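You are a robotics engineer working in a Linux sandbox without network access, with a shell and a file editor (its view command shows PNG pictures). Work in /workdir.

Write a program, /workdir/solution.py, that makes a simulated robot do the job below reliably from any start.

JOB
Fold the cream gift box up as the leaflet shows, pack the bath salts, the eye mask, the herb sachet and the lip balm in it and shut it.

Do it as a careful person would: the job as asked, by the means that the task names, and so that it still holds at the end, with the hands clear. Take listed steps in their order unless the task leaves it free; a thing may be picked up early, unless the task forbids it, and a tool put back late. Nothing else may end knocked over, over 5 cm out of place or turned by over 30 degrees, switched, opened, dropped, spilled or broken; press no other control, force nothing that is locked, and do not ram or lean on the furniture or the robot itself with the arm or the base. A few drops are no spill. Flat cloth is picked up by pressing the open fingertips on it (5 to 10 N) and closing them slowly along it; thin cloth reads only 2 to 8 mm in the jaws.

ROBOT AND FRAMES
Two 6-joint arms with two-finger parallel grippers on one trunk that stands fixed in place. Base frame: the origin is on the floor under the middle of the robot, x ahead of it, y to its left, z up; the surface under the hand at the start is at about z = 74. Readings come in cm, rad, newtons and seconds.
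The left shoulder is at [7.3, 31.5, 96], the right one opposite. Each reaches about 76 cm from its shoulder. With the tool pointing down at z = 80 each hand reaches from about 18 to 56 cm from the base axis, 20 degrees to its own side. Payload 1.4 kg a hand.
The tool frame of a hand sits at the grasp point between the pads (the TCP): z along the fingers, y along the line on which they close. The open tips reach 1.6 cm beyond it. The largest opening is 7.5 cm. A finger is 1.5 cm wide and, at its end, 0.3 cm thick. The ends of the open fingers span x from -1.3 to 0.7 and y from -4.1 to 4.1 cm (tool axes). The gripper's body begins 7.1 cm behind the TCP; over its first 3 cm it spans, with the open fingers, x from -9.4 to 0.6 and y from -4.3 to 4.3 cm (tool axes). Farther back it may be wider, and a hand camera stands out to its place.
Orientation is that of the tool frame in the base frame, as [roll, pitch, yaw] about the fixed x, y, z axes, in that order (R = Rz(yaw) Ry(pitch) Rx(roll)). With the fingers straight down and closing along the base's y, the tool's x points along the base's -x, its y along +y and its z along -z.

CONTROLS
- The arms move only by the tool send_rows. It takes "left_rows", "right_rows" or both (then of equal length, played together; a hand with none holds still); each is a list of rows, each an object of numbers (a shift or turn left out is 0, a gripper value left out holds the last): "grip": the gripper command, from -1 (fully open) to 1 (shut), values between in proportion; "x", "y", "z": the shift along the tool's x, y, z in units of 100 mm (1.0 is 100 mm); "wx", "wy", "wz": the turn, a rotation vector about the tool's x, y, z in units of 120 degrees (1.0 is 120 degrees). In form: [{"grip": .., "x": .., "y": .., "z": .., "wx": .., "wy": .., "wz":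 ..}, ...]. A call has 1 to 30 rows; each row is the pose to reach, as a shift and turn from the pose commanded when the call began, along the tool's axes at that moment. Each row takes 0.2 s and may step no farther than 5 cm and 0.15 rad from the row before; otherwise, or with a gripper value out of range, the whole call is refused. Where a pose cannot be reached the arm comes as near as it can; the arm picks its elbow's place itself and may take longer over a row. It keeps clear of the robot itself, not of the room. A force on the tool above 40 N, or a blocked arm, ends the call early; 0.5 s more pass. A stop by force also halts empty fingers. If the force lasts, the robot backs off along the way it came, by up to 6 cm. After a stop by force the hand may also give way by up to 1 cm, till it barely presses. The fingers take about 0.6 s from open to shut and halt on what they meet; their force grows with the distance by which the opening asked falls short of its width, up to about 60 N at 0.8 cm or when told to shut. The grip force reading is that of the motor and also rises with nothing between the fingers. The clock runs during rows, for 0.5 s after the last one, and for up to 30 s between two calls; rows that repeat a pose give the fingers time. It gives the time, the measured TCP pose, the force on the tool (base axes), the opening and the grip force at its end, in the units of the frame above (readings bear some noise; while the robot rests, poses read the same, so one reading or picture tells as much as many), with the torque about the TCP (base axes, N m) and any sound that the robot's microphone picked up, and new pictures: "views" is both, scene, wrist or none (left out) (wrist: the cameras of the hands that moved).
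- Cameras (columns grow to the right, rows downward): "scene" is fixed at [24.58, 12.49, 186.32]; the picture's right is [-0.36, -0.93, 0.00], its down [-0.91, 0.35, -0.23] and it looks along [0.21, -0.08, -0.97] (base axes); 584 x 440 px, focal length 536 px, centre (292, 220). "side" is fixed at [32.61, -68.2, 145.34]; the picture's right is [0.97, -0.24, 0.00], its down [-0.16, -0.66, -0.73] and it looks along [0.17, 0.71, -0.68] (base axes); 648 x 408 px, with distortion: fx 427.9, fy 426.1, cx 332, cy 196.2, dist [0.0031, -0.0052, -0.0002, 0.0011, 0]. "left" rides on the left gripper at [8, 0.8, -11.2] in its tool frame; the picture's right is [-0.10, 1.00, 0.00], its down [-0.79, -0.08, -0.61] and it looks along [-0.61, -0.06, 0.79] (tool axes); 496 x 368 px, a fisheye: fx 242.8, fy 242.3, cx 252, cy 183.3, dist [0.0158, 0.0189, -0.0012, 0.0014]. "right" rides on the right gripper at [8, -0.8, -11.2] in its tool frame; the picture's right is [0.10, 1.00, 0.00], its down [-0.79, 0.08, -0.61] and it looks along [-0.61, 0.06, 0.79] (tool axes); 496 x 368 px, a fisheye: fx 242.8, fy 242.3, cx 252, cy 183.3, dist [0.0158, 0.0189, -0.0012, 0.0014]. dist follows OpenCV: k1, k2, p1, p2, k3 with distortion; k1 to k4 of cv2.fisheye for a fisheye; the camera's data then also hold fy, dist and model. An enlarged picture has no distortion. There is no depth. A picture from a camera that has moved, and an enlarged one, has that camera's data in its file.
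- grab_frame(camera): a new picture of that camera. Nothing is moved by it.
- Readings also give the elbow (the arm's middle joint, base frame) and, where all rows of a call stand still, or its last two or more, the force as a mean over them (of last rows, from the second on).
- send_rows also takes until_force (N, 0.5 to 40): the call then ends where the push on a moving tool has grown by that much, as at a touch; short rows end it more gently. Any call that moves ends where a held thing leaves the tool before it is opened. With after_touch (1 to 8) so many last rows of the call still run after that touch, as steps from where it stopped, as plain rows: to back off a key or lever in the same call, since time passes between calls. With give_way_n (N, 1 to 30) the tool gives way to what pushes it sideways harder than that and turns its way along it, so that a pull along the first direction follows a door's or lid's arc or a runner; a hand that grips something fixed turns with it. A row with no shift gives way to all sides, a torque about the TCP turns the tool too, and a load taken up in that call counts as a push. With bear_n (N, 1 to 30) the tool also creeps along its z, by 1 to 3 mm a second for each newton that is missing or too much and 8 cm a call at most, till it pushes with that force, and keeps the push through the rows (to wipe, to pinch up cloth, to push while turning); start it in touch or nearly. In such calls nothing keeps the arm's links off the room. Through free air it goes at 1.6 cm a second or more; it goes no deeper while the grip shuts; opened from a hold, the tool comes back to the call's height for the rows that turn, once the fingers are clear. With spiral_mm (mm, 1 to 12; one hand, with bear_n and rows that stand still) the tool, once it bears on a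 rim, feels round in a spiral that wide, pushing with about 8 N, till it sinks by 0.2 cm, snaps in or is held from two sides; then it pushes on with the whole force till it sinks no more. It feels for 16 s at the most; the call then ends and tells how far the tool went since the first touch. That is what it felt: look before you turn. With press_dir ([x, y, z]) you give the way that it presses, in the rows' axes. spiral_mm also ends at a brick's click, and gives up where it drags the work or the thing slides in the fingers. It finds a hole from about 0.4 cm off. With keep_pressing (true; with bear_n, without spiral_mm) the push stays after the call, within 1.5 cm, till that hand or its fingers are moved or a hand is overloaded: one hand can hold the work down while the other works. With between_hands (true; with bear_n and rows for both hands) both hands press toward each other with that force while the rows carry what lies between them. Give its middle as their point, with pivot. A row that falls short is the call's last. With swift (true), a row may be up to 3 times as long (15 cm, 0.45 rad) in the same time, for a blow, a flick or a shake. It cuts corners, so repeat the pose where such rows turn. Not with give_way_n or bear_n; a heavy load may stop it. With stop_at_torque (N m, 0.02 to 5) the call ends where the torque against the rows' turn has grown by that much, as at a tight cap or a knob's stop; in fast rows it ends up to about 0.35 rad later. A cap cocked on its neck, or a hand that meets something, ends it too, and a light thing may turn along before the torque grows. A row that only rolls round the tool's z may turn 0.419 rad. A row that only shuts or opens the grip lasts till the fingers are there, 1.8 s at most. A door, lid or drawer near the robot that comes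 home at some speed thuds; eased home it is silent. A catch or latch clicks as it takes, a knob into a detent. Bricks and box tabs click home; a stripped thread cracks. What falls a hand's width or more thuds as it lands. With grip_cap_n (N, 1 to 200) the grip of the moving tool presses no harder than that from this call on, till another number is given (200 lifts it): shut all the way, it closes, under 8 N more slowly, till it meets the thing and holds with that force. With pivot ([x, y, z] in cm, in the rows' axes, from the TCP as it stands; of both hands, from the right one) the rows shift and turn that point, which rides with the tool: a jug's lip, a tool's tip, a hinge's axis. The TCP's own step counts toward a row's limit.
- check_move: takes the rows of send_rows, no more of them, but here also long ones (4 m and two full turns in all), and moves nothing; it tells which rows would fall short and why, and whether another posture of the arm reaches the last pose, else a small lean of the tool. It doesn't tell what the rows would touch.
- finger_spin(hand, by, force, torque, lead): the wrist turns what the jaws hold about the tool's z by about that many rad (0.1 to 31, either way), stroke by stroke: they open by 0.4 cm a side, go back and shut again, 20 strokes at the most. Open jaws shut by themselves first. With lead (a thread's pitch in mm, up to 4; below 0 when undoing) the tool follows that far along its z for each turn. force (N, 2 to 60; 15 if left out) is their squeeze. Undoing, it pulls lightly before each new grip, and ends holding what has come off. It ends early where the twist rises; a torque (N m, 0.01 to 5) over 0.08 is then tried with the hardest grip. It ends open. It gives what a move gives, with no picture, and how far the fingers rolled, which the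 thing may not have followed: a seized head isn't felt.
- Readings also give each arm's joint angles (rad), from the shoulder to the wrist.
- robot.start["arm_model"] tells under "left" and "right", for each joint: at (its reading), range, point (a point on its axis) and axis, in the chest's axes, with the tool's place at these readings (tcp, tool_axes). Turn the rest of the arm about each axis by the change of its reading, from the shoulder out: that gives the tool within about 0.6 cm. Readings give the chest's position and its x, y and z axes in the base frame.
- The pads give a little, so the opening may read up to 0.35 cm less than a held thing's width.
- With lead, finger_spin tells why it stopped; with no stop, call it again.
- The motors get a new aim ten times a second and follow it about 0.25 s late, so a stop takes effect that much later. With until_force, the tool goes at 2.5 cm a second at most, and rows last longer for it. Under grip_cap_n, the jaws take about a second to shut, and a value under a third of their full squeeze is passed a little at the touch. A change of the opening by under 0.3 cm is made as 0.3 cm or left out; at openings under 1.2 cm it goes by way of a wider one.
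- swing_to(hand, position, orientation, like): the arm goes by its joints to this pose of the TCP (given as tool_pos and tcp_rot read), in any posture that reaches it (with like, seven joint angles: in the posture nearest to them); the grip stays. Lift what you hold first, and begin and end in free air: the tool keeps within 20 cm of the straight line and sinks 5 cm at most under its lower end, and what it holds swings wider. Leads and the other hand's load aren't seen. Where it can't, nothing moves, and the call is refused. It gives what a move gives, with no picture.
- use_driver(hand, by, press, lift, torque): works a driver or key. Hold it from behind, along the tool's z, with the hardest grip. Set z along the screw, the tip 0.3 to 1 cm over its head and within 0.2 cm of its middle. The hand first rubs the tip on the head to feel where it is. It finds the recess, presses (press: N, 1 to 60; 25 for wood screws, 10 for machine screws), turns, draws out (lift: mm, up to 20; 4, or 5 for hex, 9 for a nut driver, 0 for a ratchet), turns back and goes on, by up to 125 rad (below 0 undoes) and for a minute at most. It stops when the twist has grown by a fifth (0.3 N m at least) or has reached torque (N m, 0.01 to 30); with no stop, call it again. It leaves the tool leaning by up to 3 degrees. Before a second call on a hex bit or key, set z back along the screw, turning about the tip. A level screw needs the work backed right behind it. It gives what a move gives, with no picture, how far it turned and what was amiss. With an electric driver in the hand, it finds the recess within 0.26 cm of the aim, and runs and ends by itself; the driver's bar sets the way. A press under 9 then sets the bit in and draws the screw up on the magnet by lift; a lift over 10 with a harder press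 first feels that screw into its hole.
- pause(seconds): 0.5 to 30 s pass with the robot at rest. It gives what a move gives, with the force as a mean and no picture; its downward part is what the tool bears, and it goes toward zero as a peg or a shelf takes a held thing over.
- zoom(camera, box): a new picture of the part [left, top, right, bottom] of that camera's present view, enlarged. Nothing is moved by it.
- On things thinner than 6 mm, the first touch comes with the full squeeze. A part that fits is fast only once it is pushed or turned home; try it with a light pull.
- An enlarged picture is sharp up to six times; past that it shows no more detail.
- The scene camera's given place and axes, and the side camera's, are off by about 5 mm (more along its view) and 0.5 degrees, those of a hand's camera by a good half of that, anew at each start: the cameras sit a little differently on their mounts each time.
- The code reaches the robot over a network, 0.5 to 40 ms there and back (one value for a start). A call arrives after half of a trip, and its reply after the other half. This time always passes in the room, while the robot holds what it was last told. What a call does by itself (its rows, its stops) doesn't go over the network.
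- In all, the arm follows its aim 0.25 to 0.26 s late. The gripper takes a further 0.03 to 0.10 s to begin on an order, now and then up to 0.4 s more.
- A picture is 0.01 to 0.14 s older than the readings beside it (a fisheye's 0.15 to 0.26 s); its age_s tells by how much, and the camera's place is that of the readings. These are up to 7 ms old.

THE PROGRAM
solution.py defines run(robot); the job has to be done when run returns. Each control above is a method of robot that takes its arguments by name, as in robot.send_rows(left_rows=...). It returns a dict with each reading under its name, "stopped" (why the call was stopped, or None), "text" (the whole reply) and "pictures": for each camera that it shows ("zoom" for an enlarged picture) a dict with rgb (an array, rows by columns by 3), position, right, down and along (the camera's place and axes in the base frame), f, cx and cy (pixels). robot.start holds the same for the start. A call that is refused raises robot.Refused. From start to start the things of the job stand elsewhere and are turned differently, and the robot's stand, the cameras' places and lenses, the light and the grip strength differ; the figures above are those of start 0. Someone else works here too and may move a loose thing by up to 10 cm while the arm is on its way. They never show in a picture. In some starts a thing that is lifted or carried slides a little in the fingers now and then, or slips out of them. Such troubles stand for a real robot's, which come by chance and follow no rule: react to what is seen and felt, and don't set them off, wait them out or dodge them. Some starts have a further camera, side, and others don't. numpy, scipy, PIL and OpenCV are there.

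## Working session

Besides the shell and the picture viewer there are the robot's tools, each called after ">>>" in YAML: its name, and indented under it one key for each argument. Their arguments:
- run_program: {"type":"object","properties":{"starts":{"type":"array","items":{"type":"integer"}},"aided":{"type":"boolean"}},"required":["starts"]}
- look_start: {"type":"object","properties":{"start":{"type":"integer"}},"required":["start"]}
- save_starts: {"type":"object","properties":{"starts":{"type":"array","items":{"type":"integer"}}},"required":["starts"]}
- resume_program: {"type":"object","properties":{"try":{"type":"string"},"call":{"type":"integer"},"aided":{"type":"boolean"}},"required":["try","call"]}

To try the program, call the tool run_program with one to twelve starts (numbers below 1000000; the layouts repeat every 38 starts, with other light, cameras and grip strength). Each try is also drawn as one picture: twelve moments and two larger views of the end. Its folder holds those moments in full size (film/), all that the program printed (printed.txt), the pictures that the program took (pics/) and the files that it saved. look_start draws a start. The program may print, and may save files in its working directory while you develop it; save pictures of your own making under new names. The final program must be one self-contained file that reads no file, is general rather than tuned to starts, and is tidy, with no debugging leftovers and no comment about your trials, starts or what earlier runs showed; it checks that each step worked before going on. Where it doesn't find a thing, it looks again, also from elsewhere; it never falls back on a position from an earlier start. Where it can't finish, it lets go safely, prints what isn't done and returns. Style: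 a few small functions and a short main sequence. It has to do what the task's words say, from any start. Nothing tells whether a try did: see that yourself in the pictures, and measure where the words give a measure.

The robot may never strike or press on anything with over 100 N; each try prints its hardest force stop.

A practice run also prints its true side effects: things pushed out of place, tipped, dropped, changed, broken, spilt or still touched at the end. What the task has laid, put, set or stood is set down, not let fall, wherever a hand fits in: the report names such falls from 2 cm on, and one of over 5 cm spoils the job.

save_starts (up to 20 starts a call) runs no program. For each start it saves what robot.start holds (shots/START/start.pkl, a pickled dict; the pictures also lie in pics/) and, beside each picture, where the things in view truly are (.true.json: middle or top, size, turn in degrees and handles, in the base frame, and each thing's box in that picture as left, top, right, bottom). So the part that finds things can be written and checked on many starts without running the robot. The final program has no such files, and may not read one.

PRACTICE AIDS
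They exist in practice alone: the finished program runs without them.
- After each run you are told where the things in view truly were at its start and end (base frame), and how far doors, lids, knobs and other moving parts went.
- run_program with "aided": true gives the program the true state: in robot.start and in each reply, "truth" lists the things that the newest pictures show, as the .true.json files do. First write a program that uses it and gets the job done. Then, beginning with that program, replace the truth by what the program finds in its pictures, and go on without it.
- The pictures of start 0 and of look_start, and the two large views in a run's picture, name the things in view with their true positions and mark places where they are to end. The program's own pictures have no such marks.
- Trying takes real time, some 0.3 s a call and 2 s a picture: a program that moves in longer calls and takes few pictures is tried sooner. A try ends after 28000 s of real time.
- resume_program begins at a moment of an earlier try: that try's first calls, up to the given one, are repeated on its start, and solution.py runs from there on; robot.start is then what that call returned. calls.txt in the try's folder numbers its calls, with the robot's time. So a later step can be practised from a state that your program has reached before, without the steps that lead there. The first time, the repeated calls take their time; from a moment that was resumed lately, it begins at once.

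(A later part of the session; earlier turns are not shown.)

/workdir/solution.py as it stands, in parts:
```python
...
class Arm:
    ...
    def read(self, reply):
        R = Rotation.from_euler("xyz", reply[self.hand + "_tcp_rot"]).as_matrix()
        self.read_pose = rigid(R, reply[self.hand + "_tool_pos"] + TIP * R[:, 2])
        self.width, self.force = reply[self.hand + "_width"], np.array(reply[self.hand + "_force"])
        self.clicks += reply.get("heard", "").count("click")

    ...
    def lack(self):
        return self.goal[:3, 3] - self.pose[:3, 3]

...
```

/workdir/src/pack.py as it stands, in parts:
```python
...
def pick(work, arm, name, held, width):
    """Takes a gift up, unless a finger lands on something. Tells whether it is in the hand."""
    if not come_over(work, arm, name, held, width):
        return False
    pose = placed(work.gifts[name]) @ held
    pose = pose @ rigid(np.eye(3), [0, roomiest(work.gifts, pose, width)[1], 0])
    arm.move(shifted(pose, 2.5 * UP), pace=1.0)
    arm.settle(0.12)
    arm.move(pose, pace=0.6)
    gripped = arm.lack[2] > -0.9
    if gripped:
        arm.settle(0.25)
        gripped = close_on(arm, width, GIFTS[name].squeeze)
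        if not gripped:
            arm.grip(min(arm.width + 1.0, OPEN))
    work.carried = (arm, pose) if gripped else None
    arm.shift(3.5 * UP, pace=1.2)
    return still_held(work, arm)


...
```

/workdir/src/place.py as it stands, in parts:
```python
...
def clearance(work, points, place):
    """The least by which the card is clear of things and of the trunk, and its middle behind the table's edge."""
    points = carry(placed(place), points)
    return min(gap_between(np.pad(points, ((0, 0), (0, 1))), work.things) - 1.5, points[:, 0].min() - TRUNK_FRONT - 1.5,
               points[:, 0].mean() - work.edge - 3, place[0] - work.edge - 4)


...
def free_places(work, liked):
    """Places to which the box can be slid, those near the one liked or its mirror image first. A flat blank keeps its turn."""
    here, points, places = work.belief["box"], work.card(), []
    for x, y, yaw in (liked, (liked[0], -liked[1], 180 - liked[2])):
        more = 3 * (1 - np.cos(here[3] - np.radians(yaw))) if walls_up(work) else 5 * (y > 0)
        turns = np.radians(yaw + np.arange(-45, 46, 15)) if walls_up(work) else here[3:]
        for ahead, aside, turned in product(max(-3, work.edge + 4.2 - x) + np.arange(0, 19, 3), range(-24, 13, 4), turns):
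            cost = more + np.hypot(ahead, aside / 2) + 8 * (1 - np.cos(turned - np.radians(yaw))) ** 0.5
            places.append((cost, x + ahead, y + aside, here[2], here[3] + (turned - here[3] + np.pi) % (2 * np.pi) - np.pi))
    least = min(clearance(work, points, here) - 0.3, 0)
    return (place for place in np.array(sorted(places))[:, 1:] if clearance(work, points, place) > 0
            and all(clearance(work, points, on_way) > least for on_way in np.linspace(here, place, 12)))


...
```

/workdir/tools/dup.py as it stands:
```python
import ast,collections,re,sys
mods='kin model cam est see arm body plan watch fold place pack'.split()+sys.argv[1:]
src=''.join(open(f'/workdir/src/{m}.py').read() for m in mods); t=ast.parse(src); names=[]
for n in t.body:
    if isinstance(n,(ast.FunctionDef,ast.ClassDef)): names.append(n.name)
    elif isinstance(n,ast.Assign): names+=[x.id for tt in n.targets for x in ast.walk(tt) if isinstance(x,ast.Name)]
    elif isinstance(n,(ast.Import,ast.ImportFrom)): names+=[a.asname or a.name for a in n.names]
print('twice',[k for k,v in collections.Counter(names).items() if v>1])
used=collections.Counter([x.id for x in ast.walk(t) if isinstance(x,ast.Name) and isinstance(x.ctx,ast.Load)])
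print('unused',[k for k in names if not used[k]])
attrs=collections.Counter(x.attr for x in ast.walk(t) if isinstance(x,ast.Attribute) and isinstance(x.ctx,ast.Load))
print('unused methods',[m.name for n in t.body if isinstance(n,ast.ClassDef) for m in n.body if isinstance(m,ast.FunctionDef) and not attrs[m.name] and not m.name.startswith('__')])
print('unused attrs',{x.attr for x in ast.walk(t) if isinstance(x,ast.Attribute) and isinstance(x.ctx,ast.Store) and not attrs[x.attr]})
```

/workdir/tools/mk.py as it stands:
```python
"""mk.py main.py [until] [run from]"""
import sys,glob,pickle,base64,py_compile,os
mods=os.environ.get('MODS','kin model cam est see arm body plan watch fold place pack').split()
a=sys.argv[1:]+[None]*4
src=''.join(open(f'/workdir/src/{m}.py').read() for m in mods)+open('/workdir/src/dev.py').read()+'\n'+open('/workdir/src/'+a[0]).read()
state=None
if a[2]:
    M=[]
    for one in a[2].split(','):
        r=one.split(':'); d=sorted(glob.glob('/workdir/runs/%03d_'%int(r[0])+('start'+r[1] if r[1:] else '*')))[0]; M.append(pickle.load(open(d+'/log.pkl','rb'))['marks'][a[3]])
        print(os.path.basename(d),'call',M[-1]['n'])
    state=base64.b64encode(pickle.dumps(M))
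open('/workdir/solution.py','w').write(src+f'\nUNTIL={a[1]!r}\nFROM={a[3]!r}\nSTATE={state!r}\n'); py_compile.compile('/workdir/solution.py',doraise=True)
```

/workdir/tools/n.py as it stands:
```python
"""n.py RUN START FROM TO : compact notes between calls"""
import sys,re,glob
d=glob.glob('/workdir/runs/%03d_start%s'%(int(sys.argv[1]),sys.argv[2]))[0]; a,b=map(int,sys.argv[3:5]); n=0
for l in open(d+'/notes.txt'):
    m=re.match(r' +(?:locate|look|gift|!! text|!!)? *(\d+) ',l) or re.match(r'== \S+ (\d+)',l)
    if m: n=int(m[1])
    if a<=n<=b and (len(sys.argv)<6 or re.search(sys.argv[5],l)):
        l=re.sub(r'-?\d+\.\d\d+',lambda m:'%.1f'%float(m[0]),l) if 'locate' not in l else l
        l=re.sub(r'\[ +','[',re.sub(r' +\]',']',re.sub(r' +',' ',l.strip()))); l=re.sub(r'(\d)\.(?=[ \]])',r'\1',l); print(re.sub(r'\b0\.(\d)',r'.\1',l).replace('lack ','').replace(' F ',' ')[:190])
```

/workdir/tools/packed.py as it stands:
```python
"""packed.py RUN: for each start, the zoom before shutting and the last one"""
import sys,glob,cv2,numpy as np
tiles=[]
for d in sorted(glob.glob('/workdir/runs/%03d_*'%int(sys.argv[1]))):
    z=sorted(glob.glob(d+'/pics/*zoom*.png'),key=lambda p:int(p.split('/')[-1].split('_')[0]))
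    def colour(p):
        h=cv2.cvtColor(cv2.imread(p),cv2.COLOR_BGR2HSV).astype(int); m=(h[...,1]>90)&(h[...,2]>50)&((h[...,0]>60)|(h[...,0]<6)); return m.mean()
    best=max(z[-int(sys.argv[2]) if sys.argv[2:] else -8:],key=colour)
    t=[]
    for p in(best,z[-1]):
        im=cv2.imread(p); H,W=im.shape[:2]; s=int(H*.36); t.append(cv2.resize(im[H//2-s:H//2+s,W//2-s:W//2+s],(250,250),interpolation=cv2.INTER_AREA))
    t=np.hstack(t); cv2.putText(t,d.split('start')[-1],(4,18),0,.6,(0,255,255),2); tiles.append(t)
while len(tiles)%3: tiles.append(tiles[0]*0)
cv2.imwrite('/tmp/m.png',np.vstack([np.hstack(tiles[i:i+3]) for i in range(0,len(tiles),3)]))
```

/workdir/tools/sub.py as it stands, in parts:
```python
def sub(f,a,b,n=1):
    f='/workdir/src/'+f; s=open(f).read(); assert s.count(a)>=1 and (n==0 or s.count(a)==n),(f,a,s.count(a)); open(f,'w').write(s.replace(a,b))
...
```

```bash
cd /workdir && python3 tools/n.py 127 388 104 212 | grep -E '^(plan|look|slid|!!|==|Taking)' | cut -c1-200; echo; python3 tools/n.py 127 546 29 330 | grep -E '^(plan|look|slid|!!|Taking)' | cut -c1-200; grep -n "def fold_sides" -B2 -A28 src/fold.py | cut -c1-200;  grep -n "def pin" -A16 src/*.py | cut -c1-200
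```

```text
look 116 expected | off 1.1 -.3 -.4 s-=88(82)
slid True [40 -8 74.0 175.0] [40.7 -8.1 74.0 174.6]
plan 1.8 at [40 -8 175.0] right ('side-', -1, -15, 1, 42) pin [10.7 0] [.3 -.3 .9] [-0 -1 -.3] .3s
look 129 expected | off 1.0 -.3 -.7 s-=88(82)
slid True [40 -8 74.0 175.0] [40.6 -8.2 74.0 174.3]
plan 1.9 at [40 -8 175.0] right ('side-', -1, -15, 1, 42) pin [10.7 0] [.3 -.3 .9] [-0 -1 -.3] .3s
look 142 expected | off 1.0 -.2 -.7 s-=88(82)
slid True [40 -8 74.0 175.0] [40.6 -8.2 74.1 174.3]
Taking it up again: the hands find no room for it
look 152 expected | off .9 -.2 -.8 s-=86(82)
plan 2.9 at [40.5 -8.1 174.2] right ('side-', 3, 0, 1, 42) pin [10.7 -5] [-0 -.6 .8] [.7 -.5 -.5] 1.8s
look 178 expected s-=86 s+=17 | off 1.1 -.2 -1.1 s+=18(19) s-=87(82)
plan 2.9 at [40.8 -7.8 174.9] left (3, 1, 12) pin [-3 2.5] [-.1 .6 .8] [.6 .7 -.5] 12.5s
look 212 expected s+=81 | off 1.0 -.2 -.5 s+=82(81) s-=87(82)
== sides 212 t=385
== real 530 cpu 91 [40.7 -7.7 174.5] off 1.0 -.2 -.5 s-=87(82) | s+=81 fE+=-1 s-=82 fE-=-1 bE+=-1 bE-=-1 wing+=1
plan .3 at [40.7 -7.7 174.5] right (1, 15, 0, 155) pin [-0 -15.5] [-0 -.2 1.0] [-0 -1 -.2] .9s

plan 4.1 at [34 -12 184.1] right (0, 1, 0) pin [5.5 -2.5] [.2 -.3 .9] [-.2 -1 -.3] 18.4s
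plan 3.2 at [34 -16 184.1] right (0, 1, 12) pin [5.5 0] [.2 -.3 .9] [-.2 -1 -.3] 4.7s
look 42 expected | off .2 .2 -.3
slid True [34 -16 74 184.1] [34.4 -16.4 74.0 184.8]
plan 11.9 at [34.4 -16.4 184.8] right (0, 1, 0) pin [5.5 -2.5] [.2 -.3 .9] [-.2 -.9 -.3] 5.8s
plan 4.0 at [34 -12 184.8] left (-3, -1, -33) pin [3 2.5] [.2 .1 1.0] [.3 -.9 0] 7.0s
plan 3.2 at [34 -16 184.8] right (0, 1, 12) pin [5.5 0] [.2 -.3 .9] [-.2 -.9 -.3] 4.5s
look 55 expected | off .2 .2 -.1
slid True [34 -16 74.0 184.8] [34.1 -16.1 74.0 184.9]
plan 3.2 at [34.1 -16.1 184.9] right (0, 1, 12) pin [5.5 0] [.2 -.3 .9] [-.2 -.9 -.3] 4.7s
plan 5.8 at [34.2 -16.2 185.0] right (0, 1, 0) pin [5.5 -2.5] [.2 -.3 .9] [-.2 -.9 -.3] 6.5s
plan 3.9 at [34 -12 185.0] left (-3, -1, -33) pin [3 2.5] [.2 .1 1.0] [.3 -.9 0] 6.7s
plan 3.8 at [34 -16 185.0] right (0, 1, 0) pin [5.5 -2.5] [.2 -.3 .9] [-.2 -.9 -.3] 5.2s
plan 3.7 at [34 -20 185.0] right (3, 1, 0) pin [5.5 -2.5] [.2 -.3 .9] [-.2 -.9 -.3] 5.0s
plan 5.8 at [34 -24 185.0] right (0, 1, 0) pin [5.5 -5] [.2 -.3 .9] [-.2 -.9 -.3] 7.1s
plan 2.8 at [34 -28 185.0] right (0, -1, 0) pin [3 0] [-.1 -.6 .8] [-.8 -.4 -.5] 7.8s
look 97 expected | off .1 .1 .3
slid False [34 -28 74.0 185.0] [33.9 -25.3 74.0 185.3]
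look 110 expected | off .1 .0 .4
slid True [34 -28 74.0 185.0] [33.9 -27.3 74.0 185.4]
plan 2.9 at [33.9 -27.3 185.4] right (0, -1, 0) pin [3 0] [-.1 -.6 .8] [-.8 -.4 -.5] 7.1s
plan 11.5 at [34 -12 185.4] left (-3, -1, -33) pin [0 2.5] [.4 .1 .9] [.3 -.9 0] 1.1s
plan 9.8 at [34 -32 185.4] right (-3, -1, 0) pin [-0 -5] [.1 -.6 .8] [-.6 -.7 -.5] 3.2s
plan 6.0 at [34 -36 185.4] right (3, -1, 0) pin [-3 -5] [.1 -.6 .8] [-1 -.2 -0] 2.1s
plan 11.5 at [34 -12 185.4] left (-3, -1, -33) pin [0 2.5] [.4 .1 .9] [.3 -.9 0] 1.1s
look 154 expected | off -.1 -.1 -.3 s-=11(17)
slid True [34 -36 74.0 185.4] [33.7 -34.1 74.0 185.8]
plan 4.4 at [33.7 -34.1 185.8] right (3, -1, 0) pin [3 -2.5] [-.1 -.6 .8] [-.8 -.4 -.5] 2.0s
look 190 expected s-=81 | off -.1 .0 .2 s-=79(81)
plan 3.9 at [37 -12 175.0] right ('side-', 0, 0, 1, 42) pin [10.7 -2.5] [.2 .0 1.0] [.1 -1 -0] 1.5s
plan 1.5 at [37 -16 175.0] right ('side-', 0, -15, -1, 42) pin [10.7 0] [.1 -.1 1.0] [0 -1 -.1] 2.5s
look 208 expected | off -.1 -.1 .2
slid True [37 -16 74.0 175.0] [36.4 -16.5 74.1 175.2]
plan 3.9 at [37 -12 175.0] right ('side-', 0, 0, 1, 42) pin [10.7 -2.5] [.2 .0 1.0] [.1 -1 -0] 1.6s
plan 1.5 at [37 -16 175.0] right ('side-', 0, -15, -1, 42) pin [10.7 0] [.1 -.1 1.0] [0 -1 -.1] 1.4s
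look 221 expected | off .0 -.0 .1
slid True [37 -16 74.1 175.0] [36.6 -16.0 74.1 175.1]
plan 3.8 at [37 -12 175.0] right ('side-', 0, 0, 1, 42) pin [10.7 -2.5] [.2 .0 1.0] [.1 -1 -0] 1.3s
plan 1.5 at [37 -16 175.0] right ('side-', 0, -15, -1, 42) pin [10.7 0] [.1 -.1 1.0] [0 -1 -.1] 1.3s
look 234 expected | off -.0 -.1 .0
slid True [37 -16 74.1 175.0] [36.8 -15.9 74.1 175.0]
plan 3.8 at [37 -12 175.0] right ('side-', 0, 0, 1, 42) pin [10.7 -2.5] [.2 .0 1.0] [.1 -1 -0] 3.0s
plan 1.5 at [37 -16 175.0] right ('side-', 0, -15, -1, 42) pin [10.7 0] [.1 -.1 1.0] [0 -1 -.1] 1.8s
look 247 expected | off .1 -.1 -.0
slid True [37 -16 74.1 175.0] [36.7 -15.8 74.1 175.0]
Taking it up again: the hands find no room for it
look 257 expected | off .2 -.0 -.0
plan 1.5 at [40 -16 175.0] right ('side-', 0, -15, -1, 42) pin [10.7 0] [.3 -.3 .9] [-0 -1 -.3] .3s
look 270 expected | off .1 .0 .4
slid True [40 -16 74.1 175.0] [39.8 -15.8 74.1 175.4]
plan 1.6 at [39.8 -15.8 175.4] right ('side-', 0, -15, -1, 42) pin [10.7 0] [.3 -.3 .9] [-0 -1 -.3] .9s
look 296 expected s-=81 s+=17 | off .1 .0 -.5 s+=19(19) s-=81(81)
plan 3.1 at [39.8 -15.8 175.5] left (3, 1, 24) pin [-3 0] [-.1 .6 .8] [.6 .7 -.5] 17.0s
look 330 expected s+=81 | off .1 -.0 .2 s+=81(81)
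plan .2 at [39.8 -15.8 175.2] right (1, 0, 0, 155) pin [-4 -15.5] [.2 .0 1.0] [1 .1 -.2] .7s
424-# ---------------------------------------------------------------- the leaflet's steps
425-
426:def fold_sides(work):
427-    far, near = SIDES if work.turned([1, 0, 0])[0] > 0 else SIDES[::-1]
428-    fold_flap(work, far, side_steps, raise_side, 74, may_prise=True)
429-    if work.edge > OVERHANG_FROM:
430-        with suppress(NoRoom):
431-            return fold_flap(work, near, side_steps, raise_side, 74)
432-    fold_flap(work, near, side_steps, raise_side, 74, partial(tip_floor, work, near, [far]))
433-
434-
435-def fold_ears(work):
436-    for name in ("back ear+", "back ear-", "front ear-", "front ear+"):
437-        fold_ear(work, name)
438-
439-
440-def fold_front(work):
441-    fold_flap(work, "front", front_steps, raise_front, 38, partial(tip_floor, work, "front", SIDES))
442-
443-
444-def roll_front(work):
445-    """The back wall's crease is started before the tabs go in, as tipping the floor could shake them loose."""
446-    ways = [(cost + 0.5 * (camera > 0), (spot * camera, camera, -pitch * camera)) for (cost, pitch), spot, camera in product(((0, 25), (1, 20)), (5, 4, 6.3), (1, -1))]
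447-    crease_front(work)
448-    with suppress(NoRoom):
449-        tip_floor(work, "back", SIDES)
450-    fold_flap(work, "front", roll_steps, roll_over, 262, ways=ways, also=("front ear+", "front ear-"))
451-
452-
453-def fold_back(work):
454-    if work.belief.angles["back"] < 6:
src/plan.py:211:def pin_down(work, arm, pin):
src/plan.py-212-    """Presses the card down with shut fingers; with no pin given, the hand stays on the present one."""
src/plan.py-213-    if pin is None:
src/plan.py-214-        return
src/plan.py-215-    let_go(work)
src/plan.py-216-    park(work, arm.partner)
src/plan.py-217-    travel(work, arm, work.belief.box @ shifted(pin, 1.5 * UP), 0)
src/plan.py-218-    aim(work, arm)
src/plan.py-219-    arm.move(work.belief.box @ pin, pace=0.5)
src/plan.py-220-    arm.press(-0.7 * PIN_FORCE * UP)
src/plan.py-221-    arm.follow([arm.wanted] * 3, push=arm.push * np.clip(PIN_FORCE / max(arm.force[2], 1), 1.0, 1.6))
src/plan.py-222-    work.holder = arm
src/plan.py-223-
src/plan.py-224-
src/plan.py-225-def brace(work, force):
src/plan.py-226-    """The pressing hand also pushes that way (box frame), against what is to come."""
src/plan.py-227-    arm = work.holder
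```

```bash
cd /workdir && sed -n 1,46p src/plan.py | cut -c1-200; python3 tools/packed.py 127
```

```text
# ---------------------------------------------------------------- choosing postures and ways

Step = namedtuple("Step", "pose width angles axes load squeeze base", defaults=(np.eye(3), 0.0, 0.0, "floor"))
Step.__doc__ = """A hand's pose in the box frame, its opening, the creases' angles by then, the pushed panel's axes (along
its crease, out from it, into it), the force that it should take, one to keep up towards the crease, and the panel
that lies on the table."""

PIN_FORCE = 24.0
MOST_PUSH = 15.0
WIDE_GAP = 4.5
ELBOW_RESERVE = np.array([0, 0, 0.18, 0, 0, 0])
FLOOR = list(product((-5.5, -3, 0, 3, 5.5), (-5, -2.5, 0, 2.5, 5)))
ON_FLOOR = [(0.0, spot) for spot in FLOOR]
LEGS = {(6, 0): 0.0, (2, 0): 0.1, (0, 0): 0.2, (12, 0): 0.2, (0, 8): 0.2}    # a way's ends: cm up, cm back along the tool, and the cost
DETOURS = np.array([[0, -1, 0.3, 0.5, 0, 0], [0, 1, -1.6, 0.6, 0, 0], [0, 0, 0, 0, 0, 3]])    # joints' turns: up, outward, round


class Work:
    """The robot and what it knows of its workplace."""

    def __init__(self, robot):
        self.robot, self.belief = robot, Belief()
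        self.arms = [Arm(robot, hand, self.belief) for hand in SIDE]
        self.arms[0].partner, self.arms[1].partner = self.arms[::-1]
        self.scene, self.tints = None, {}
        self.edge, self.board, self.things = 0.0, None, np.zeros((0, 4))
        self.gifts, self.packed, self.expected = {}, {}, {}
        self.holder, self.carried, self.caution = None, None, 0.0

    def panels(self, angles, base="floor"):
        maps = folded({**self.belief.angles, **angles})
        return self.belief.box @ inverse(maps[base]) @ np.array(list(maps.values()))

    def card(self):
        """Points along the panels' edges, in the box frame."""
        return place_points(np.array(list(folded(self.belief.angles).values()))[EDGE_PANEL], EDGE_POINT)[::3]

    def turned(self, vector):
        return self.belief.box[:3, :3] @ vector

    def on_table(self, point):
        """How far behind the table's edge a point of the box frame lies."""
        return carry(self.belief.box, point)[0] - self.edge
```

View /tmp/m.png

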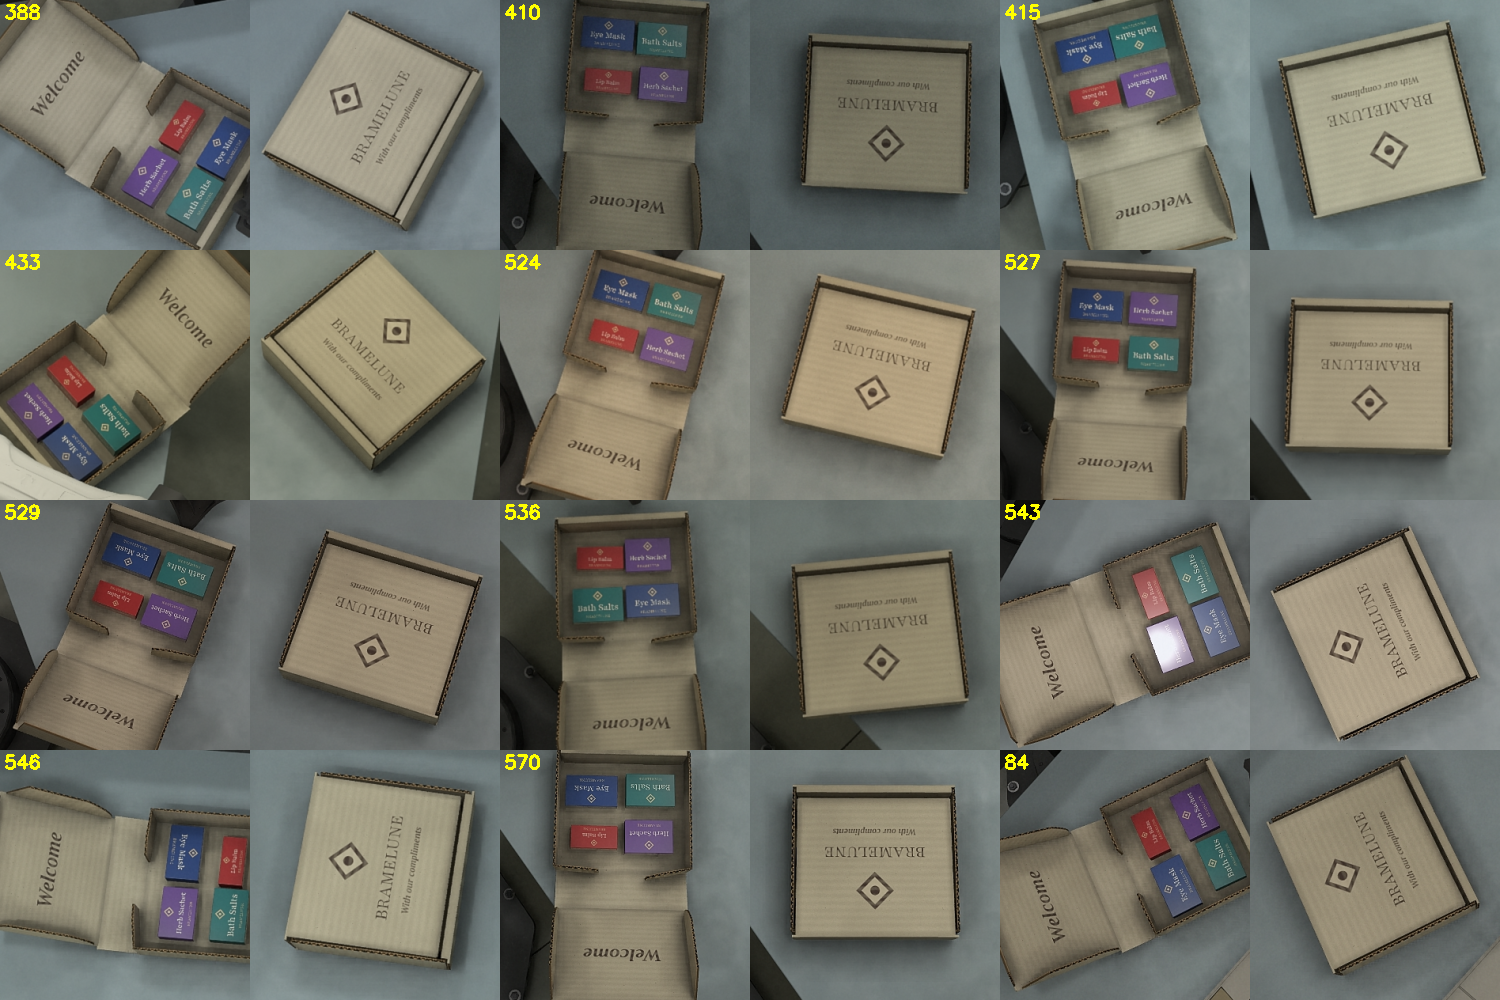

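```bash
cd /workdir && cp -r src old/src_127 && python3 - <<'E'
exec(open('/workdir/tools/sub.py').read())
sub('plan.py',"self.holder, self.carried, self.caution = None, None, 0.0","self.holder, self.carried, self.caution, self.misses = None, None, 0.0, 0")
sub('pack.py','''    """Takes a gift up, unless a finger lands on something. Tells whether it is in the hand."""''',
'''    """Takes a gift up, unless a finger lands on something; fingers that stop short time after time have met the board.
    Tells whether it is in the hand."""''')
sub('pack.py',"    gripped = arm.lack[2] > -0.9\n","    gripped = arm.lack[2] > -0.9 - 0.2 * min(work.misses, 4)\n")
sub('pack.py',"    work.carried = (arm, pose) if gripped else None\n","    work.carried, work.misses = ((arm, pose), 0) if gripped else (None, work.misses + 1)\n")
sub('place.py','''    return (place for place in np.array(sorted(places))[:, 1:] if clearance(work, points, place) > 0
            and all(clearance(work, points, on_way) > least for on_way in np.linspace(here, place, 12)))''',
'''    return (place for place in np.array(sorted(places))[:, 1:] if np.linalg.norm((place - here) * [1, 1, 0, 12]) > 1.2
            and clearance(work, points, place) > 0 and all(clearance(work, points, on_way) > least for on_way in np.linspace(here, place, 12)))''')
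sub('place.py','"""Places to which the box can be slid, those','"""Other places to which the box can be slid, those')
E
diff -r src old/src_127; cat tools/final.py; python3 tools/mk.py m1.py pack 127:388 check; tail -30 solution.py | cut -c1-200
```

```text
diff -r src/pack.py old/src_127/pack.py
134,135c134
<     """Takes a gift up, unless a finger lands on something; fingers that stop short time after time have met the board.
<     Tells whether it is in the hand."""
---
>     """Takes a gift up, unless a finger lands on something. Tells whether it is in the hand."""
143c142
<     gripped = arm.lack[2] > -0.9 - 0.2 * min(work.misses, 4)
---
>     gripped = arm.lack[2] > -0.9
149c148
<     work.carried, work.misses = ((arm, pose), 0) if gripped else (None, work.misses + 1)
---
>     work.carried = (arm, pose) if gripped else None
diff -r src/place.py old/src_127/place.py
34c34
<     """Other places to which the box can be slid, those near the one liked or its mirror image first. A flat blank keeps its turn."""
---
>     """Places to which the box can be slid, those near the one liked or its mirror image first. A flat blank keeps its turn."""
43,44c43,44
<     return (place for place in np.array(sorted(places))[:, 1:] if np.linalg.norm((place - here) * [1, 1, 0, 12]) > 1.2
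<             and clearance(work, points, place) > 0 and all(clearance(work, points, on_way) > least for on_way in np.linspace(here, place, 12)))
---
>     return (place for place in np.array(sorted(places))[:, 1:] if clearance(work, points, place) > 0
>             and all(clearance(work, points, on_way) > least for on_way in np.linspace(here, place, 12)))
diff -r src/plan.py old/src_127/plan.py
30c30
<         self.holder, self.carried, self.caution, self.misses = None, None, 0.0, 0
---
>         self.holder, self.carried, self.caution = None, None, 0.0
"""final.py [out]: the single tidy file"""
import sys,py_compile,re
mods='head kin model cam est see arm body plan watch fold place pack main'.split()
src=''.join(open(f'/workdir/src/{m}.py').read() for m in mods)
src=''.join(l for l in src.splitlines(True) if not re.match(r'\s*(work\.note\(|view\.area =|SLOTS =)',l))
out=sys.argv[1] if sys.argv[1:] else '/workdir/solution.py'
open(out,'w').write(src); py_compile.compile(out,doraise=True); print(len(src.splitlines()),'lines')
127_start388 call 602
    except Trouble as e: print('TROUBLE',e); w.mark('trouble')
    finally: w.save()


def explain(work,hand,q,width,others=()):
    B=arm_balls(hand,q,width); g=gaps_to_panels(B,work.panels({})); k=np.unravel_index(g.argmin(),g.shape)
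    return f"margin {np.minimum(q-JOINT_LOW,JOINT_HIGH-q)} panel {list(PANELS)[k[0]]} ball {k[1]} {g.min():.1f} table {(B[:,2]-B[:,3]-TABLE).min():.1f} things {gap_between(B,work.things):.1f} trunk {g
_travel=travel
def travel(work,arm,pose,*a):
    try: _travel(work,arm,pose,*a)
    except Trouble as e:
        if 'clear way' in str(e):
            for T in(arm.goal,pose): print('   ',T[:3,3],explain(work,arm.hand,joints_for(arm.hand,T),arm.width,[bulk(arm.partner)]))
        raise

_play=Arm.play; JOINTS=[]
def play(a,steps,**o):
    before=joints_for(a.hand,a.read_pose); _play(a,steps,**o)
    JOINTS.append((a.robot.n,a.hand,before,joints_for(a.hand,a.read_pose),joints_for(a.hand,a.aim),a.wanted,a.lead,a.push,a.force))
Arm.play=play
EDGES={(47.1, -4.6): 29.6, (46.4, -1.6): 24.6, (36.0, -15.1): 23.8, (48.0, -33.9): 28.6, (52.8, -7.5): 32.8, (42.6, -17.1): 23.8, (40.0, -19.8): 23.4, (51.0, -16.0): 29.2, (29.3, -6.5): 18.3, (49.5, -
_sq=square_ears
def square_ears(w): print('  square',w.robot.n); _sq(w); print('  squared',w.robot.n,w.errors(BACK_EARS))

TODO=[('survey',survey),('ready',get_ready),('sides',fold_sides),('ears',fold_ears),('up',fold_front),('front',roll_front),('back',fold_back),('lid',fold_lid),('check',check_front),('pack',pack),('shu
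def run(robot): steps_run(robot,TODO)

UNTIL='pack'
FROM='check'
STATE=b'gASVib8AAAAAAABdlH2UKIwGaG9sZGVylIwEbGVmdJSMAXiUjBZudW1weS5fY29yZS5tdWx0aWFycmF5lIwMX3JlY29uc3RydWN0lJOUjAVudW1weZSMB25kYXJyYXmUk5RLAIWUQwFilIeUUpQoSwFLQoWUaAiMBWR0eXBllJOUjAJmOJSJiIeUUpQoSwOM
```

>>> resume_program:
  try: "127_start388"
  call: 602
  aided: true

```text
start 388: the program ran to its end; ended at 1313 s after 122 calls; force stops 1, the hardest at 40 N; side effects: none; picture: runs/128_start388/film.png
truly, at the start (base frame, cm): cream gift box middle [29.3, -6.4, 74.1], turned 177.0 degrees; bath salts middle [62.1, 38.1, 76.2], turned 126.0 degrees; cream gift box inside top [29.3, -6.6, 74.3], turned 177.0 degrees; eye mask middle [55.5, 34.3, 76.1], turned 121.0 degrees; herb sachet middle [42.7, 26.2, 76.1], turned 120.0 degrees; lip balm middle [49.3, 29.9, 76.2], turned 127.0 degrees; cream gift box front wall middle [29.8, 3.9, 74.1], turned to -0.0 degrees (shut 90.0, open 0.0); cream gift box wall top middle [30.0, 6.7, 74.1], turned to -0.0 degrees (shut 90.0, open 0.0); cream gift box right side middle [18.2, -5.9, 74.1], turned to -0.0 degrees (shut 90.0, open 0.0); cream gift box right front ear middle [18.7, 4.6, 74.1], turned to -0.0 degrees (shut 90.0, open 0.0); cream gift box inner wall middle [30.1, 9.4, 74.1], turned to 0.0 degrees (shut 90.0, open 0.0); cream gift box left side middle [40.4, -7.0, 74.1], turned to -0.0 degrees (shut 90.0, open 0.0); cream gift box left front ear middle [40.9, 3.5, 74.1], turned to -0.0 degrees (shut 90.0, open 0.0); cream gift box back wall middle [28.8, -16.8, 74.1], turned to -0.0 degrees (shut 90.0, open 0.0); cream gift box right back ear middle [17.7, -16.2, 74.1], turned to 0.0 degrees (shut 90.0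, open 0.0); cream gift box left back ear middle [39.8, -17.3, 74.1], turned to 0.0 degrees (shut 90.0, open 0.0)
truly, at the end (base frame, cm): cream gift box middle [40.9, -8.9, 74.1], turned 140.0 degrees; bath salts middle [45.7, -8.8, 75.3], turned 140.0 degrees; cream gift box inside top [40.8, -9.0, 74.3], turned 140.0 degrees; eye mask middle [40.0, -4.0, 75.2], turned 140.0 degrees; herb sachet middle [42.1, -13.8, 75.2], turned 140.0 degrees; lip balm middle [36.5, -9.1, 75.3], turned 140.0 degrees; cream gift box right back ear middle [31.4, -10.9, 76.7], turned to 88.4 degrees (shut 90.0, open 0.0); cream gift box right side middle [34.2, -3.3, 76.6], turned to 88.7 degrees (shut 90.0, open 0.0); cream gift box back wall middle [34.2, -16.8, 74.7], turned to 13.0 degrees (shut 90.0, open 0.0); cream gift box wall top middle [45.8, -3.1, 79.1], turned to 80.7 degrees (shut 90.0, open 0.0); cream gift box inner wall middle [45.5, -3.4, 76.7], turned to 98.4 degrees (shut 90.0, open 0.0); cream gift box left back ear middle [40.3, -18.8, 76.7], turned to 81.7 degrees (shut 90.0, open 0.0); cream gift box front wall middle [46.0, -2.8, 76.6], turned to 89.5 degrees (shut 90.0, open 0.0); cream gift box right lid wing middle [23.2, -16.8, 81.6], turned to 84.5 degrees (shut 90.0, open 0.0); cream gift box left side middle [47.6, -14.5, 76.6], turned to 88.7 degrees (shut 90.0, open 0.0); cream gift box lid middle [29.0, -23.0, 80.0], turned to 26.6 degrees (shut 90.0, open 0.0)
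truly, parts that move: cream gift box front wall turns from 90 (shut) to 0 (open) degrees: -0 at the start, -3.2 to 90.6 on the way, 89.5 at the end; cream gift box wall top turns from 90 (shut) to 0 (open) degrees: -0 at the start, -0.2 to 80.8 on the way, 80.7 at the end; cream gift box right side turns from 90 (shut) to 0 (open) degrees: -0 at the start, -0 to 138.9 on the way, 88.7 at the end; cream gift box right front ear turns from 90 (shut) to 0 (open) degrees: -0 at the start, -9.1 to 151.3 on the way, 89.9 at the end; cream gift box inner wall turns from 90 (shut) to 0 (open) degrees: 0 at the start, 0 to 121.6 on the way, 98.4 at the end; cream gift box left side turns from 90 (shut) to 0 (open) degrees: -0 at the start, -0 to 139.7 on the way, 88.7 at the end; cream gift box left front ear turns from 90 (shut) to 0 (open) degrees: -0 at the start, -10.7 to 144.2 on the way, 89.8 at the end; cream gift box back wall turns from 90 (shut) to 0 (open) degrees: -0 at the start, -1.7 to 78.5 on the way, 13 at the end
== pack 724 t=1313
```

```bash
cd /workdir && python3 tools/n.py 128 388 600 730 | grep -E '^(room|in hand)' | cut -c1-160; python3 tools/final.py && python3 tools/dup.py main; python3 -m pyflakes solution.py 2>&1 | head; grep -n -i -E "truth|open\(|pickle|note\(|debug|TODO|start [0-9]|run [0-9]" solution.py | head -20; grep -n "print(" solution.py
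```

```text
room bath salts -44.8 [14.1 -48.9 2.5] true [13.8 -49.3 2.2] 0
in hand bath salts seen [-.3 -.0 .1] [.5 .1 -.8] planned [-.2 .1 -.7] [.5 .1 -.9] true [-.7 -.1 .2] 12
room bath salts 1.3 [-3.9 -3.1 1.3] true [-3.7 -3.1 1.3] 0
room bath salts 1.3 [-3.9 -3.1 1.3] true [-3.7 -3.1 1.3] 0
in hand eye mask seen [.6 0 -.7] [-.3 0 -1.0] planned [.3 0 -.6] [-.3 0 -1.0] true [-.4 -.4 -.4] 12
room eye mask 1.8 [2.0 -3.2 1.1] true [3.8 -3.2 1.2] 0
room eye mask 1.8 [2.0 -3.2 1.1] true [3.8 -3.2 1.2] 0
in hand herb sachet seen [.3 0 -.8] [-.5 0 -.8] planned [.2 0 -.7] [-.5 0 -.9] true [-.2 -.1 -.3] 1
room herb sachet 1.1 [-4.2 3.0 1.2] true [-4.1 3.0 1.2] 0
room herb sachet 1.1 [-4.2 3.0 1.2] true [-4.1 3.0 1.2] 0
in hand lip balm seen [.6 0 -.8] [-.3 0 -1.0] planned [.3 0 -.6] [-.3 0 -1.0] true [.3 -.3 -.3] 1
room lip balm 2.1 [3.3 3.0 1.6] true [3.2 3.0 1.3] 0
room lip balm 2.1 [3.3 3.0 1.6] true [3.2 3.0 1.3] 0
2374 lines
twice ['Step']
unused ['SLOTS', 'run']
unused methods []
unused attrs {'__doc__', 'area'}
python3.13: No module named pyflakes
1200:            print("Taking it up again:", trouble)
2372:            print(f"Stopped: {trouble}. Not done: {', '.join(name for name, _ in JOBS[done:])}.")
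2374:    print("The box is folded, packed and shut.")
```

>>> run_program:
  starts: [2006,2007,2008,2009,2010,2011,2012,2013,2014,2015,2016,2017]

```text
start 2006: the program ran to its end; ended at 1319 s after 758 calls; force stops 0; side effects: none; picture: runs/129_start2006/film.png
truly, at the start (base frame, cm): cream gift box middle [47.5, -8.5, 74.1], turned 164.0 degrees; bath salts middle [53.5, 19.5, 76.2], turned 46.0 degrees; cream gift box inside top [47.5, -8.7, 74.3], turned 164.0 degrees; eye mask middle [48.6, 25.3, 76.1], turned 41.0 degrees; herb sachet middle [38.4, 36.5, 76.1], turned 40.0 degrees; lip balm middle [43.2, 30.6, 76.2], turned 47.0 degrees; cream gift box right side middle [36.8, -5.4, 74.1], turned to 0.0 degrees (shut 90.0, open 0.0); cream gift box right back ear middle [34.0, -15.3, 74.1], turned to 0.0 degrees (shut 90.0, open 0.0); cream gift box right front ear middle [39.8, 4.7, 74.1], turned to -0.0 degrees (shut 90.0, open 0.0); cream gift box right lid wing middle [32.1, -25.4, 74.1], turned to 0.0 degrees (shut 90.0, open 0.0); cream gift box back wall middle [44.6, -18.5, 74.1], turned to -0.0 degrees (shut 90.0, open 0.0); cream gift box front wall middle [50.4, 1.5, 74.1], turned to -0.0 degrees (shut 90.0, open 0.0); cream gift box lid middle [41.9, -27.9, 74.1], turned to 0.0 degrees (shut 90.0, open 0.0); cream gift box wall top middle [51.2, 4.1, 74.1], turned to -0.0 degrees (shut 90.0, open 0.0); cream gift box inner wall middle [51.9, 6.8, 74.1], turned to 0.0 degrees (shut 90.0, open 0.0); cream gift box left side middle [58.2, -11.6, 74.1], turned to 0.0 degrees (shut 90.0, open 0.0)
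truly, at the end (base frame, cm): cream gift box middle [42.3, -8.6, 74.1], turned 142.0 degrees; bath salts middle [47.0, -8.2, 75.3], turned -38.0 degrees; cream gift box inside top [42.2, -8.7, 74.3], turned 142.0 degrees; eye mask middle [41.2, -3.6, 75.2], turned -38.0 degrees; herb sachet middle [43.1, -13.2, 75.2], turned -39.0 degrees; lip balm middle [37.5, -9.0, 75.3], turned -38.0 degrees; gift board middle [45.8, 27.8, 74.6], turned 43.0 degrees; cream gift box left back ear middle [42.3, -18.2, 76.6], turned to 89.4 degrees (shut 90.0, open 0.0); cream gift box back wall middle [37.4, -14.9, 76.6], turned to 87.6 degrees (shut 90.0, open 0.0); cream gift box right back ear middle [33.0, -11.0, 76.6], turned to 89.5 degrees (shut 90.0, open 0.0); cream gift box lid middle [41.9, -9.2, 78.7], turned to 95.0 degrees (shut 90.0, open 0.0); cream gift box left lid wing middle [48.6, -14.1, 76.8], turned to 88.6 degrees (shut 90.0, open 0.0); cream gift box left side middle [49.2, -13.9, 76.6], turned to 89.7 degrees (shut 90.0, open 0.0); cream gift box right lid wing middle [35.5, -3.9, 76.8], turned to 88.0 degrees (shut 90.0, open 0.0); cream gift box right side middle [35.5, -3.3, 76.6], turned to 89.7 degrees (shut 90.0, open 0.0)
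truly, parts that move: cream gift box right side turns from 90 (shut) to 0 (open) degrees: 0 at the start, 0 to 139.4 on the way, 89.7 at the end; cream gift box right back ear turns from 90 (shut) to 0 (open) degrees: 0 at the start, -10.2 to 152.2 on the way, 89.5 at the end; cream gift box right front ear turns from 90 (shut) to 0 (open) degrees: -0 at the start, -10.2 to 149.9 on the way, 89.6 at the end; cream gift box right lid wing turns from 90 (shut) to 0 (open) degrees: 0 at the start, 0 to 152.5 on the way, 88 at the end; cream gift box back wall turns from 90 (shut) to 0 (open) degrees: -0 at the start, -1.7 to 90.5 on the way, 87.6 at the end; cream gift box front wall turns from 90 (shut) to 0 (open) degrees: -0 at the start, -4.9 to 90.6 on the way, 89.5 at the end; cream gift box lid turns from 90 (shut) to 0 (open) degrees: 0 at the start, -0.6 to 95 on the way, 95 at the end; cream gift box wall top turns from 90 (shut) to 0 (open) degrees: -0 at the start, -0.3 to 81.5 on the way, 81.3 at the end
The box is folded, packed and shut.

start 2007: the program ran to its end; ended at 1316 s after 800 calls; force stops 0; side effects: none; picture: runs/129_start2007/film.png
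truly, at the start (base frame, cm): cream gift box middle [52.5, -17.9, 74.1], turned 39.0 degrees; bath salts middle [50.3, 17.3, 76.2], turned -81.0 degrees; cream gift box inside top [52.4, -17.7, 74.3], turned 39.0 degrees; eye mask middle [57.9, 17.7, 76.1], turned -86.0 degrees; herb sachet middle [73.0, 19.3, 76.1], turned -87.0 degrees; lip balm middle [65.4, 18.9, 76.2], turned -80.0 degrees; cream gift box left back ear middle [37.4, -16.7, 74.1], turned to 0.0 degrees (shut 90.0, open 0.0); cream gift box left lid wing middle [31.8, -8.1, 74.1], turned to 0.0 degrees (shut 90.0, open 0.0); cream gift box left side middle [43.8, -24.8, 74.1], turned to -0.0 degrees (shut 90.0, open 0.0); cream gift box back wall middle [46.0, -9.8, 74.1], turned to -0.0 degrees (shut 90.0, open 0.0); cream gift box lid middle [39.9, -2.1, 74.1], turned to 0.0 degrees (shut 90.0, open 0.0); cream gift box left front ear middle [50.4, -33.0, 74.1], turned to -0.0 degrees (shut 90.0, open 0.0); cream gift box lid flap middle [34.0, 5.3, 74.1], turned to 0.0 degrees (shut 90.0, open 0.0); cream gift box right back ear middle [54.7, -2.9, 74.1], turned to 0.0 degrees (shut 90.0, open 0.0); cream gift box front wall middle [59.0, -26.0, 74.1], turned to -0.0 degrees (shut 90.0, open 0.0); cream gift box right lid wing middle [47.5, 4.5, 74.1], turned to 0.0 degrees (shut 90.0, open 0.0)
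truly, at the end (base frame, cm): cream gift box middle [45.7, -8.0, 74.1], turned 144.0 degrees; bath salts middle [40.9, -8.5, 75.3], turned -36.0 degrees; cream gift box inside top [45.6, -8.1, 74.3], turned 144.0 degrees; eye mask middle [47.1, -12.6, 75.2], turned -36.0 degrees; herb sachet middle [50.8, -7.9, 75.2], turned -36.0 degrees; lip balm middle [45.0, -3.6, 75.3], turned -36.0 degrees; cream gift box back wall middle [41.0, -14.5, 76.6], turned to 87.6 degrees (shut 90.0, open 0.0); cream gift box left back ear middle [46.0, -17.6, 76.6], turned to 89.4 degrees (shut 90.0, open 0.0); cream gift box right back ear middle [36.4, -10.7, 76.6], turned to 89.4 degrees (shut 90.0, open 0.0); cream gift box lid middle [45.3, -8.5, 78.7], turned to 95.0 degrees (shut 90.0, open 0.0); cream gift box left lid wing middle [52.1, -13.2, 76.8], turned to 88.7 degrees (shut 90.0, open 0.0); cream gift box left side middle [52.7, -13.0, 76.6], turned to 89.7 degrees (shut 90.0, open 0.0); cream gift box right lid wing middle [38.7, -3.5, 76.8], turned to 89.3 degrees (shut 90.0, open 0.0)
truly, parts that move: cream gift box left back ear turns from 90 (shut) to 0 (open) degrees: 0 at the start, -3 to 143.9 on the way, 89.4 at the end; cream gift box left lid wing turns from 90 (shut) to 0 (open) degrees: 0 at the start, -0.2 to 153.8 on the way, 88.7 at the end; cream gift box left side turns from 90 (shut) to 0 (open) degrees: -0 at the start, -0 to 135.9 on the way, 89.7 at the end; cream gift box back wall turns from 90 (shut) to 0 (open) degrees: -0 at the start, -7.9 to 90.5 on the way, 87.6 at the end; cream gift box lid turns from 90 (shut) to 0 (open) degrees: 0 at the start, -0.9 to 95 on the way, 95 at the end; cream gift box left front ear turns from 90 (shut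) to 0 (open) degrees: -0 at the start, -3 to 153.9 on the way, 89.6 at the end; cream gift box lid flap turns from 90 (shut) to 0 (open) degrees: 0 at the start, -14.4 to 111.2 on the way, 84.7 at the end; cream gift box right back ear turns from 90 (shut) to 0 (open) degrees: 0 at the start, -10.8 to 143.1 on the way, 89.4 at the end
The box is folded, packed and shut.

start 2008: the program ran to its end; ended at 1350 s after 783 calls; force stops 0; side effects: none; picture: runs/129_start2008/film.png
truly, at the start (base frame, cm): cream gift box middle [41.0, -9.7, 74.1], turned -145.0 degrees; bath salts middle [43.7, 38.2, 76.2], turned -146.0 degrees; cream gift box inside top [41.1, -9.9, 74.3], turned -145.0 degrees; eye mask middle [47.3, 31.5, 76.1], turned -151.0 degrees; herb sachet middle [55.2, 18.5, 76.1], turned -152.0 degrees; lip balm middle [51.6, 25.2, 76.2], turned -145.0 degrees; cream gift box right front ear middle [25.9, -7.4, 74.1], turned to -0.0 degrees (shut 90.0, open 0.0); cream gift box wall top middle [33.5, 1.1, 74.1], turned to -0.0 degrees (shut 90.0, open 0.0); cream gift box inner wall middle [31.9, 3.3, 74.1], turned to 0.0 degrees (shut 90.0, open 0.0); cream gift box front wall middle [35.1, -1.2, 74.1], turned to -0.0 degrees (shut 90.0, open 0.0); cream gift box right side middle [31.9, -16.1, 74.1], turned to 0.0 degrees (shut 90.0, open 0.0); cream gift box left front ear middle [44.1, 5.2, 74.1], turned to -0.0 degrees (shut 90.0, open 0.0); cream gift box left side middle [50.1, -3.4, 74.1], turned to 0.0 degrees (shut 90.0, open 0.0); cream gift box right back ear middle [37.8, -24.5, 74.1], turned to 0.0 degrees (shut 90.0, open 0.0); cream gift box back wall middle [46.9, -18.2, 74.1], turned to -0.0 degrees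 (shut 90.0, open 0.0); cream gift box left back ear middle [56.0, -11.9, 74.1], turned to 0.0 degrees (shut 90.0, open 0.0)
truly, at the end (base frame, cm): cream gift box middle [37.0, -9.6, 74.1], turned 179.0 degrees; bath salts middle [40.8, -6.7, 75.3], turned 180.0 degrees; cream gift box inside top [37.0, -9.8, 74.3], turned 179.0 degrees; herb sachet middle [40.1, -13.1, 75.2], turned -180.0 degrees; lip balm middle [33.0, -12.7, 75.3], turned 179.0 degrees; cream gift box right back ear middle [30.9, -17.1, 76.6], turned to 89.4 degrees (shut 90.0, open 0.0); cream gift box back wall middle [36.8, -17.6, 76.6], turned to 87.6 degrees (shut 90.0, open 0.0); gift board middle [49.7, 28.4, 74.6], turned -149.0 degrees; cream gift box left back ear middle [42.8, -17.4, 76.6], turned to 89.4 degrees (shut 90.0, open 0.0); cream gift box right lid wing middle [28.8, -9.9, 76.8], turned to 88.5 degrees (shut 90.0, open 0.0); cream gift box right side middle [28.3, -9.5, 76.6], turned to 89.7 degrees (shut 90.0, open 0.0); cream gift box lid middle [37.0, -10.3, 78.7], turned to 95.0 degrees (shut 90.0, open 0.0); cream gift box left lid wing middle [45.3, -10.3, 76.8], turned to 88.4 degrees (shut 90.0, open 0.0); cream gift box left side middle [45.7, -9.8, 76.6], turned to 89.7 degrees (shut 90.0, open 0.0)
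truly, parts that move: cream gift box right front ear turns from 90 (shut) to 0 (open) degrees: -0 at the start, -6.5 to 149.7 on the way, 89.6 at the end; cream gift box wall top turns from 90 (shut) to 0 (open) degrees: -0 at the start, -0.3 to 80.3 on the way, 80 at the end; cream gift box inner wall turns from 90 (shut) to 0 (open) degrees: 0 at the start, 0 to 120.8 on the way, 99 at the end; cream gift box front wall turns from 90 (shut) to 0 (open) degrees: -0 at the start, -6.6 to 90.5 on the way, 89.5 at the end; cream gift box right side turns from 90 (shut) to 0 (open) degrees: 0 at the start, 0 to 137.7 on the way, 89.7 at the end; cream gift box left front ear turns from 90 (shut) to 0 (open) degrees: -0 at the start, -12.9 to 133.8 on the way, 89.6 at the end; cream gift box left side turns from 90 (shut) to 0 (open) degrees: 0 at the start, 0 to 140.7 on the way, 89.7 at the end; cream gift box right back ear turns from 90 (shut) to 0 (open) degrees: 0 at the start, -6.5 to 150.4 on the way, 89.4 at the end
The box is folded, packed and shut.

start 2009: the program ran to its end; ended at 1305 s after 766 calls; force stops 0; side effects: none; picture: runs/129_start2009/film.png
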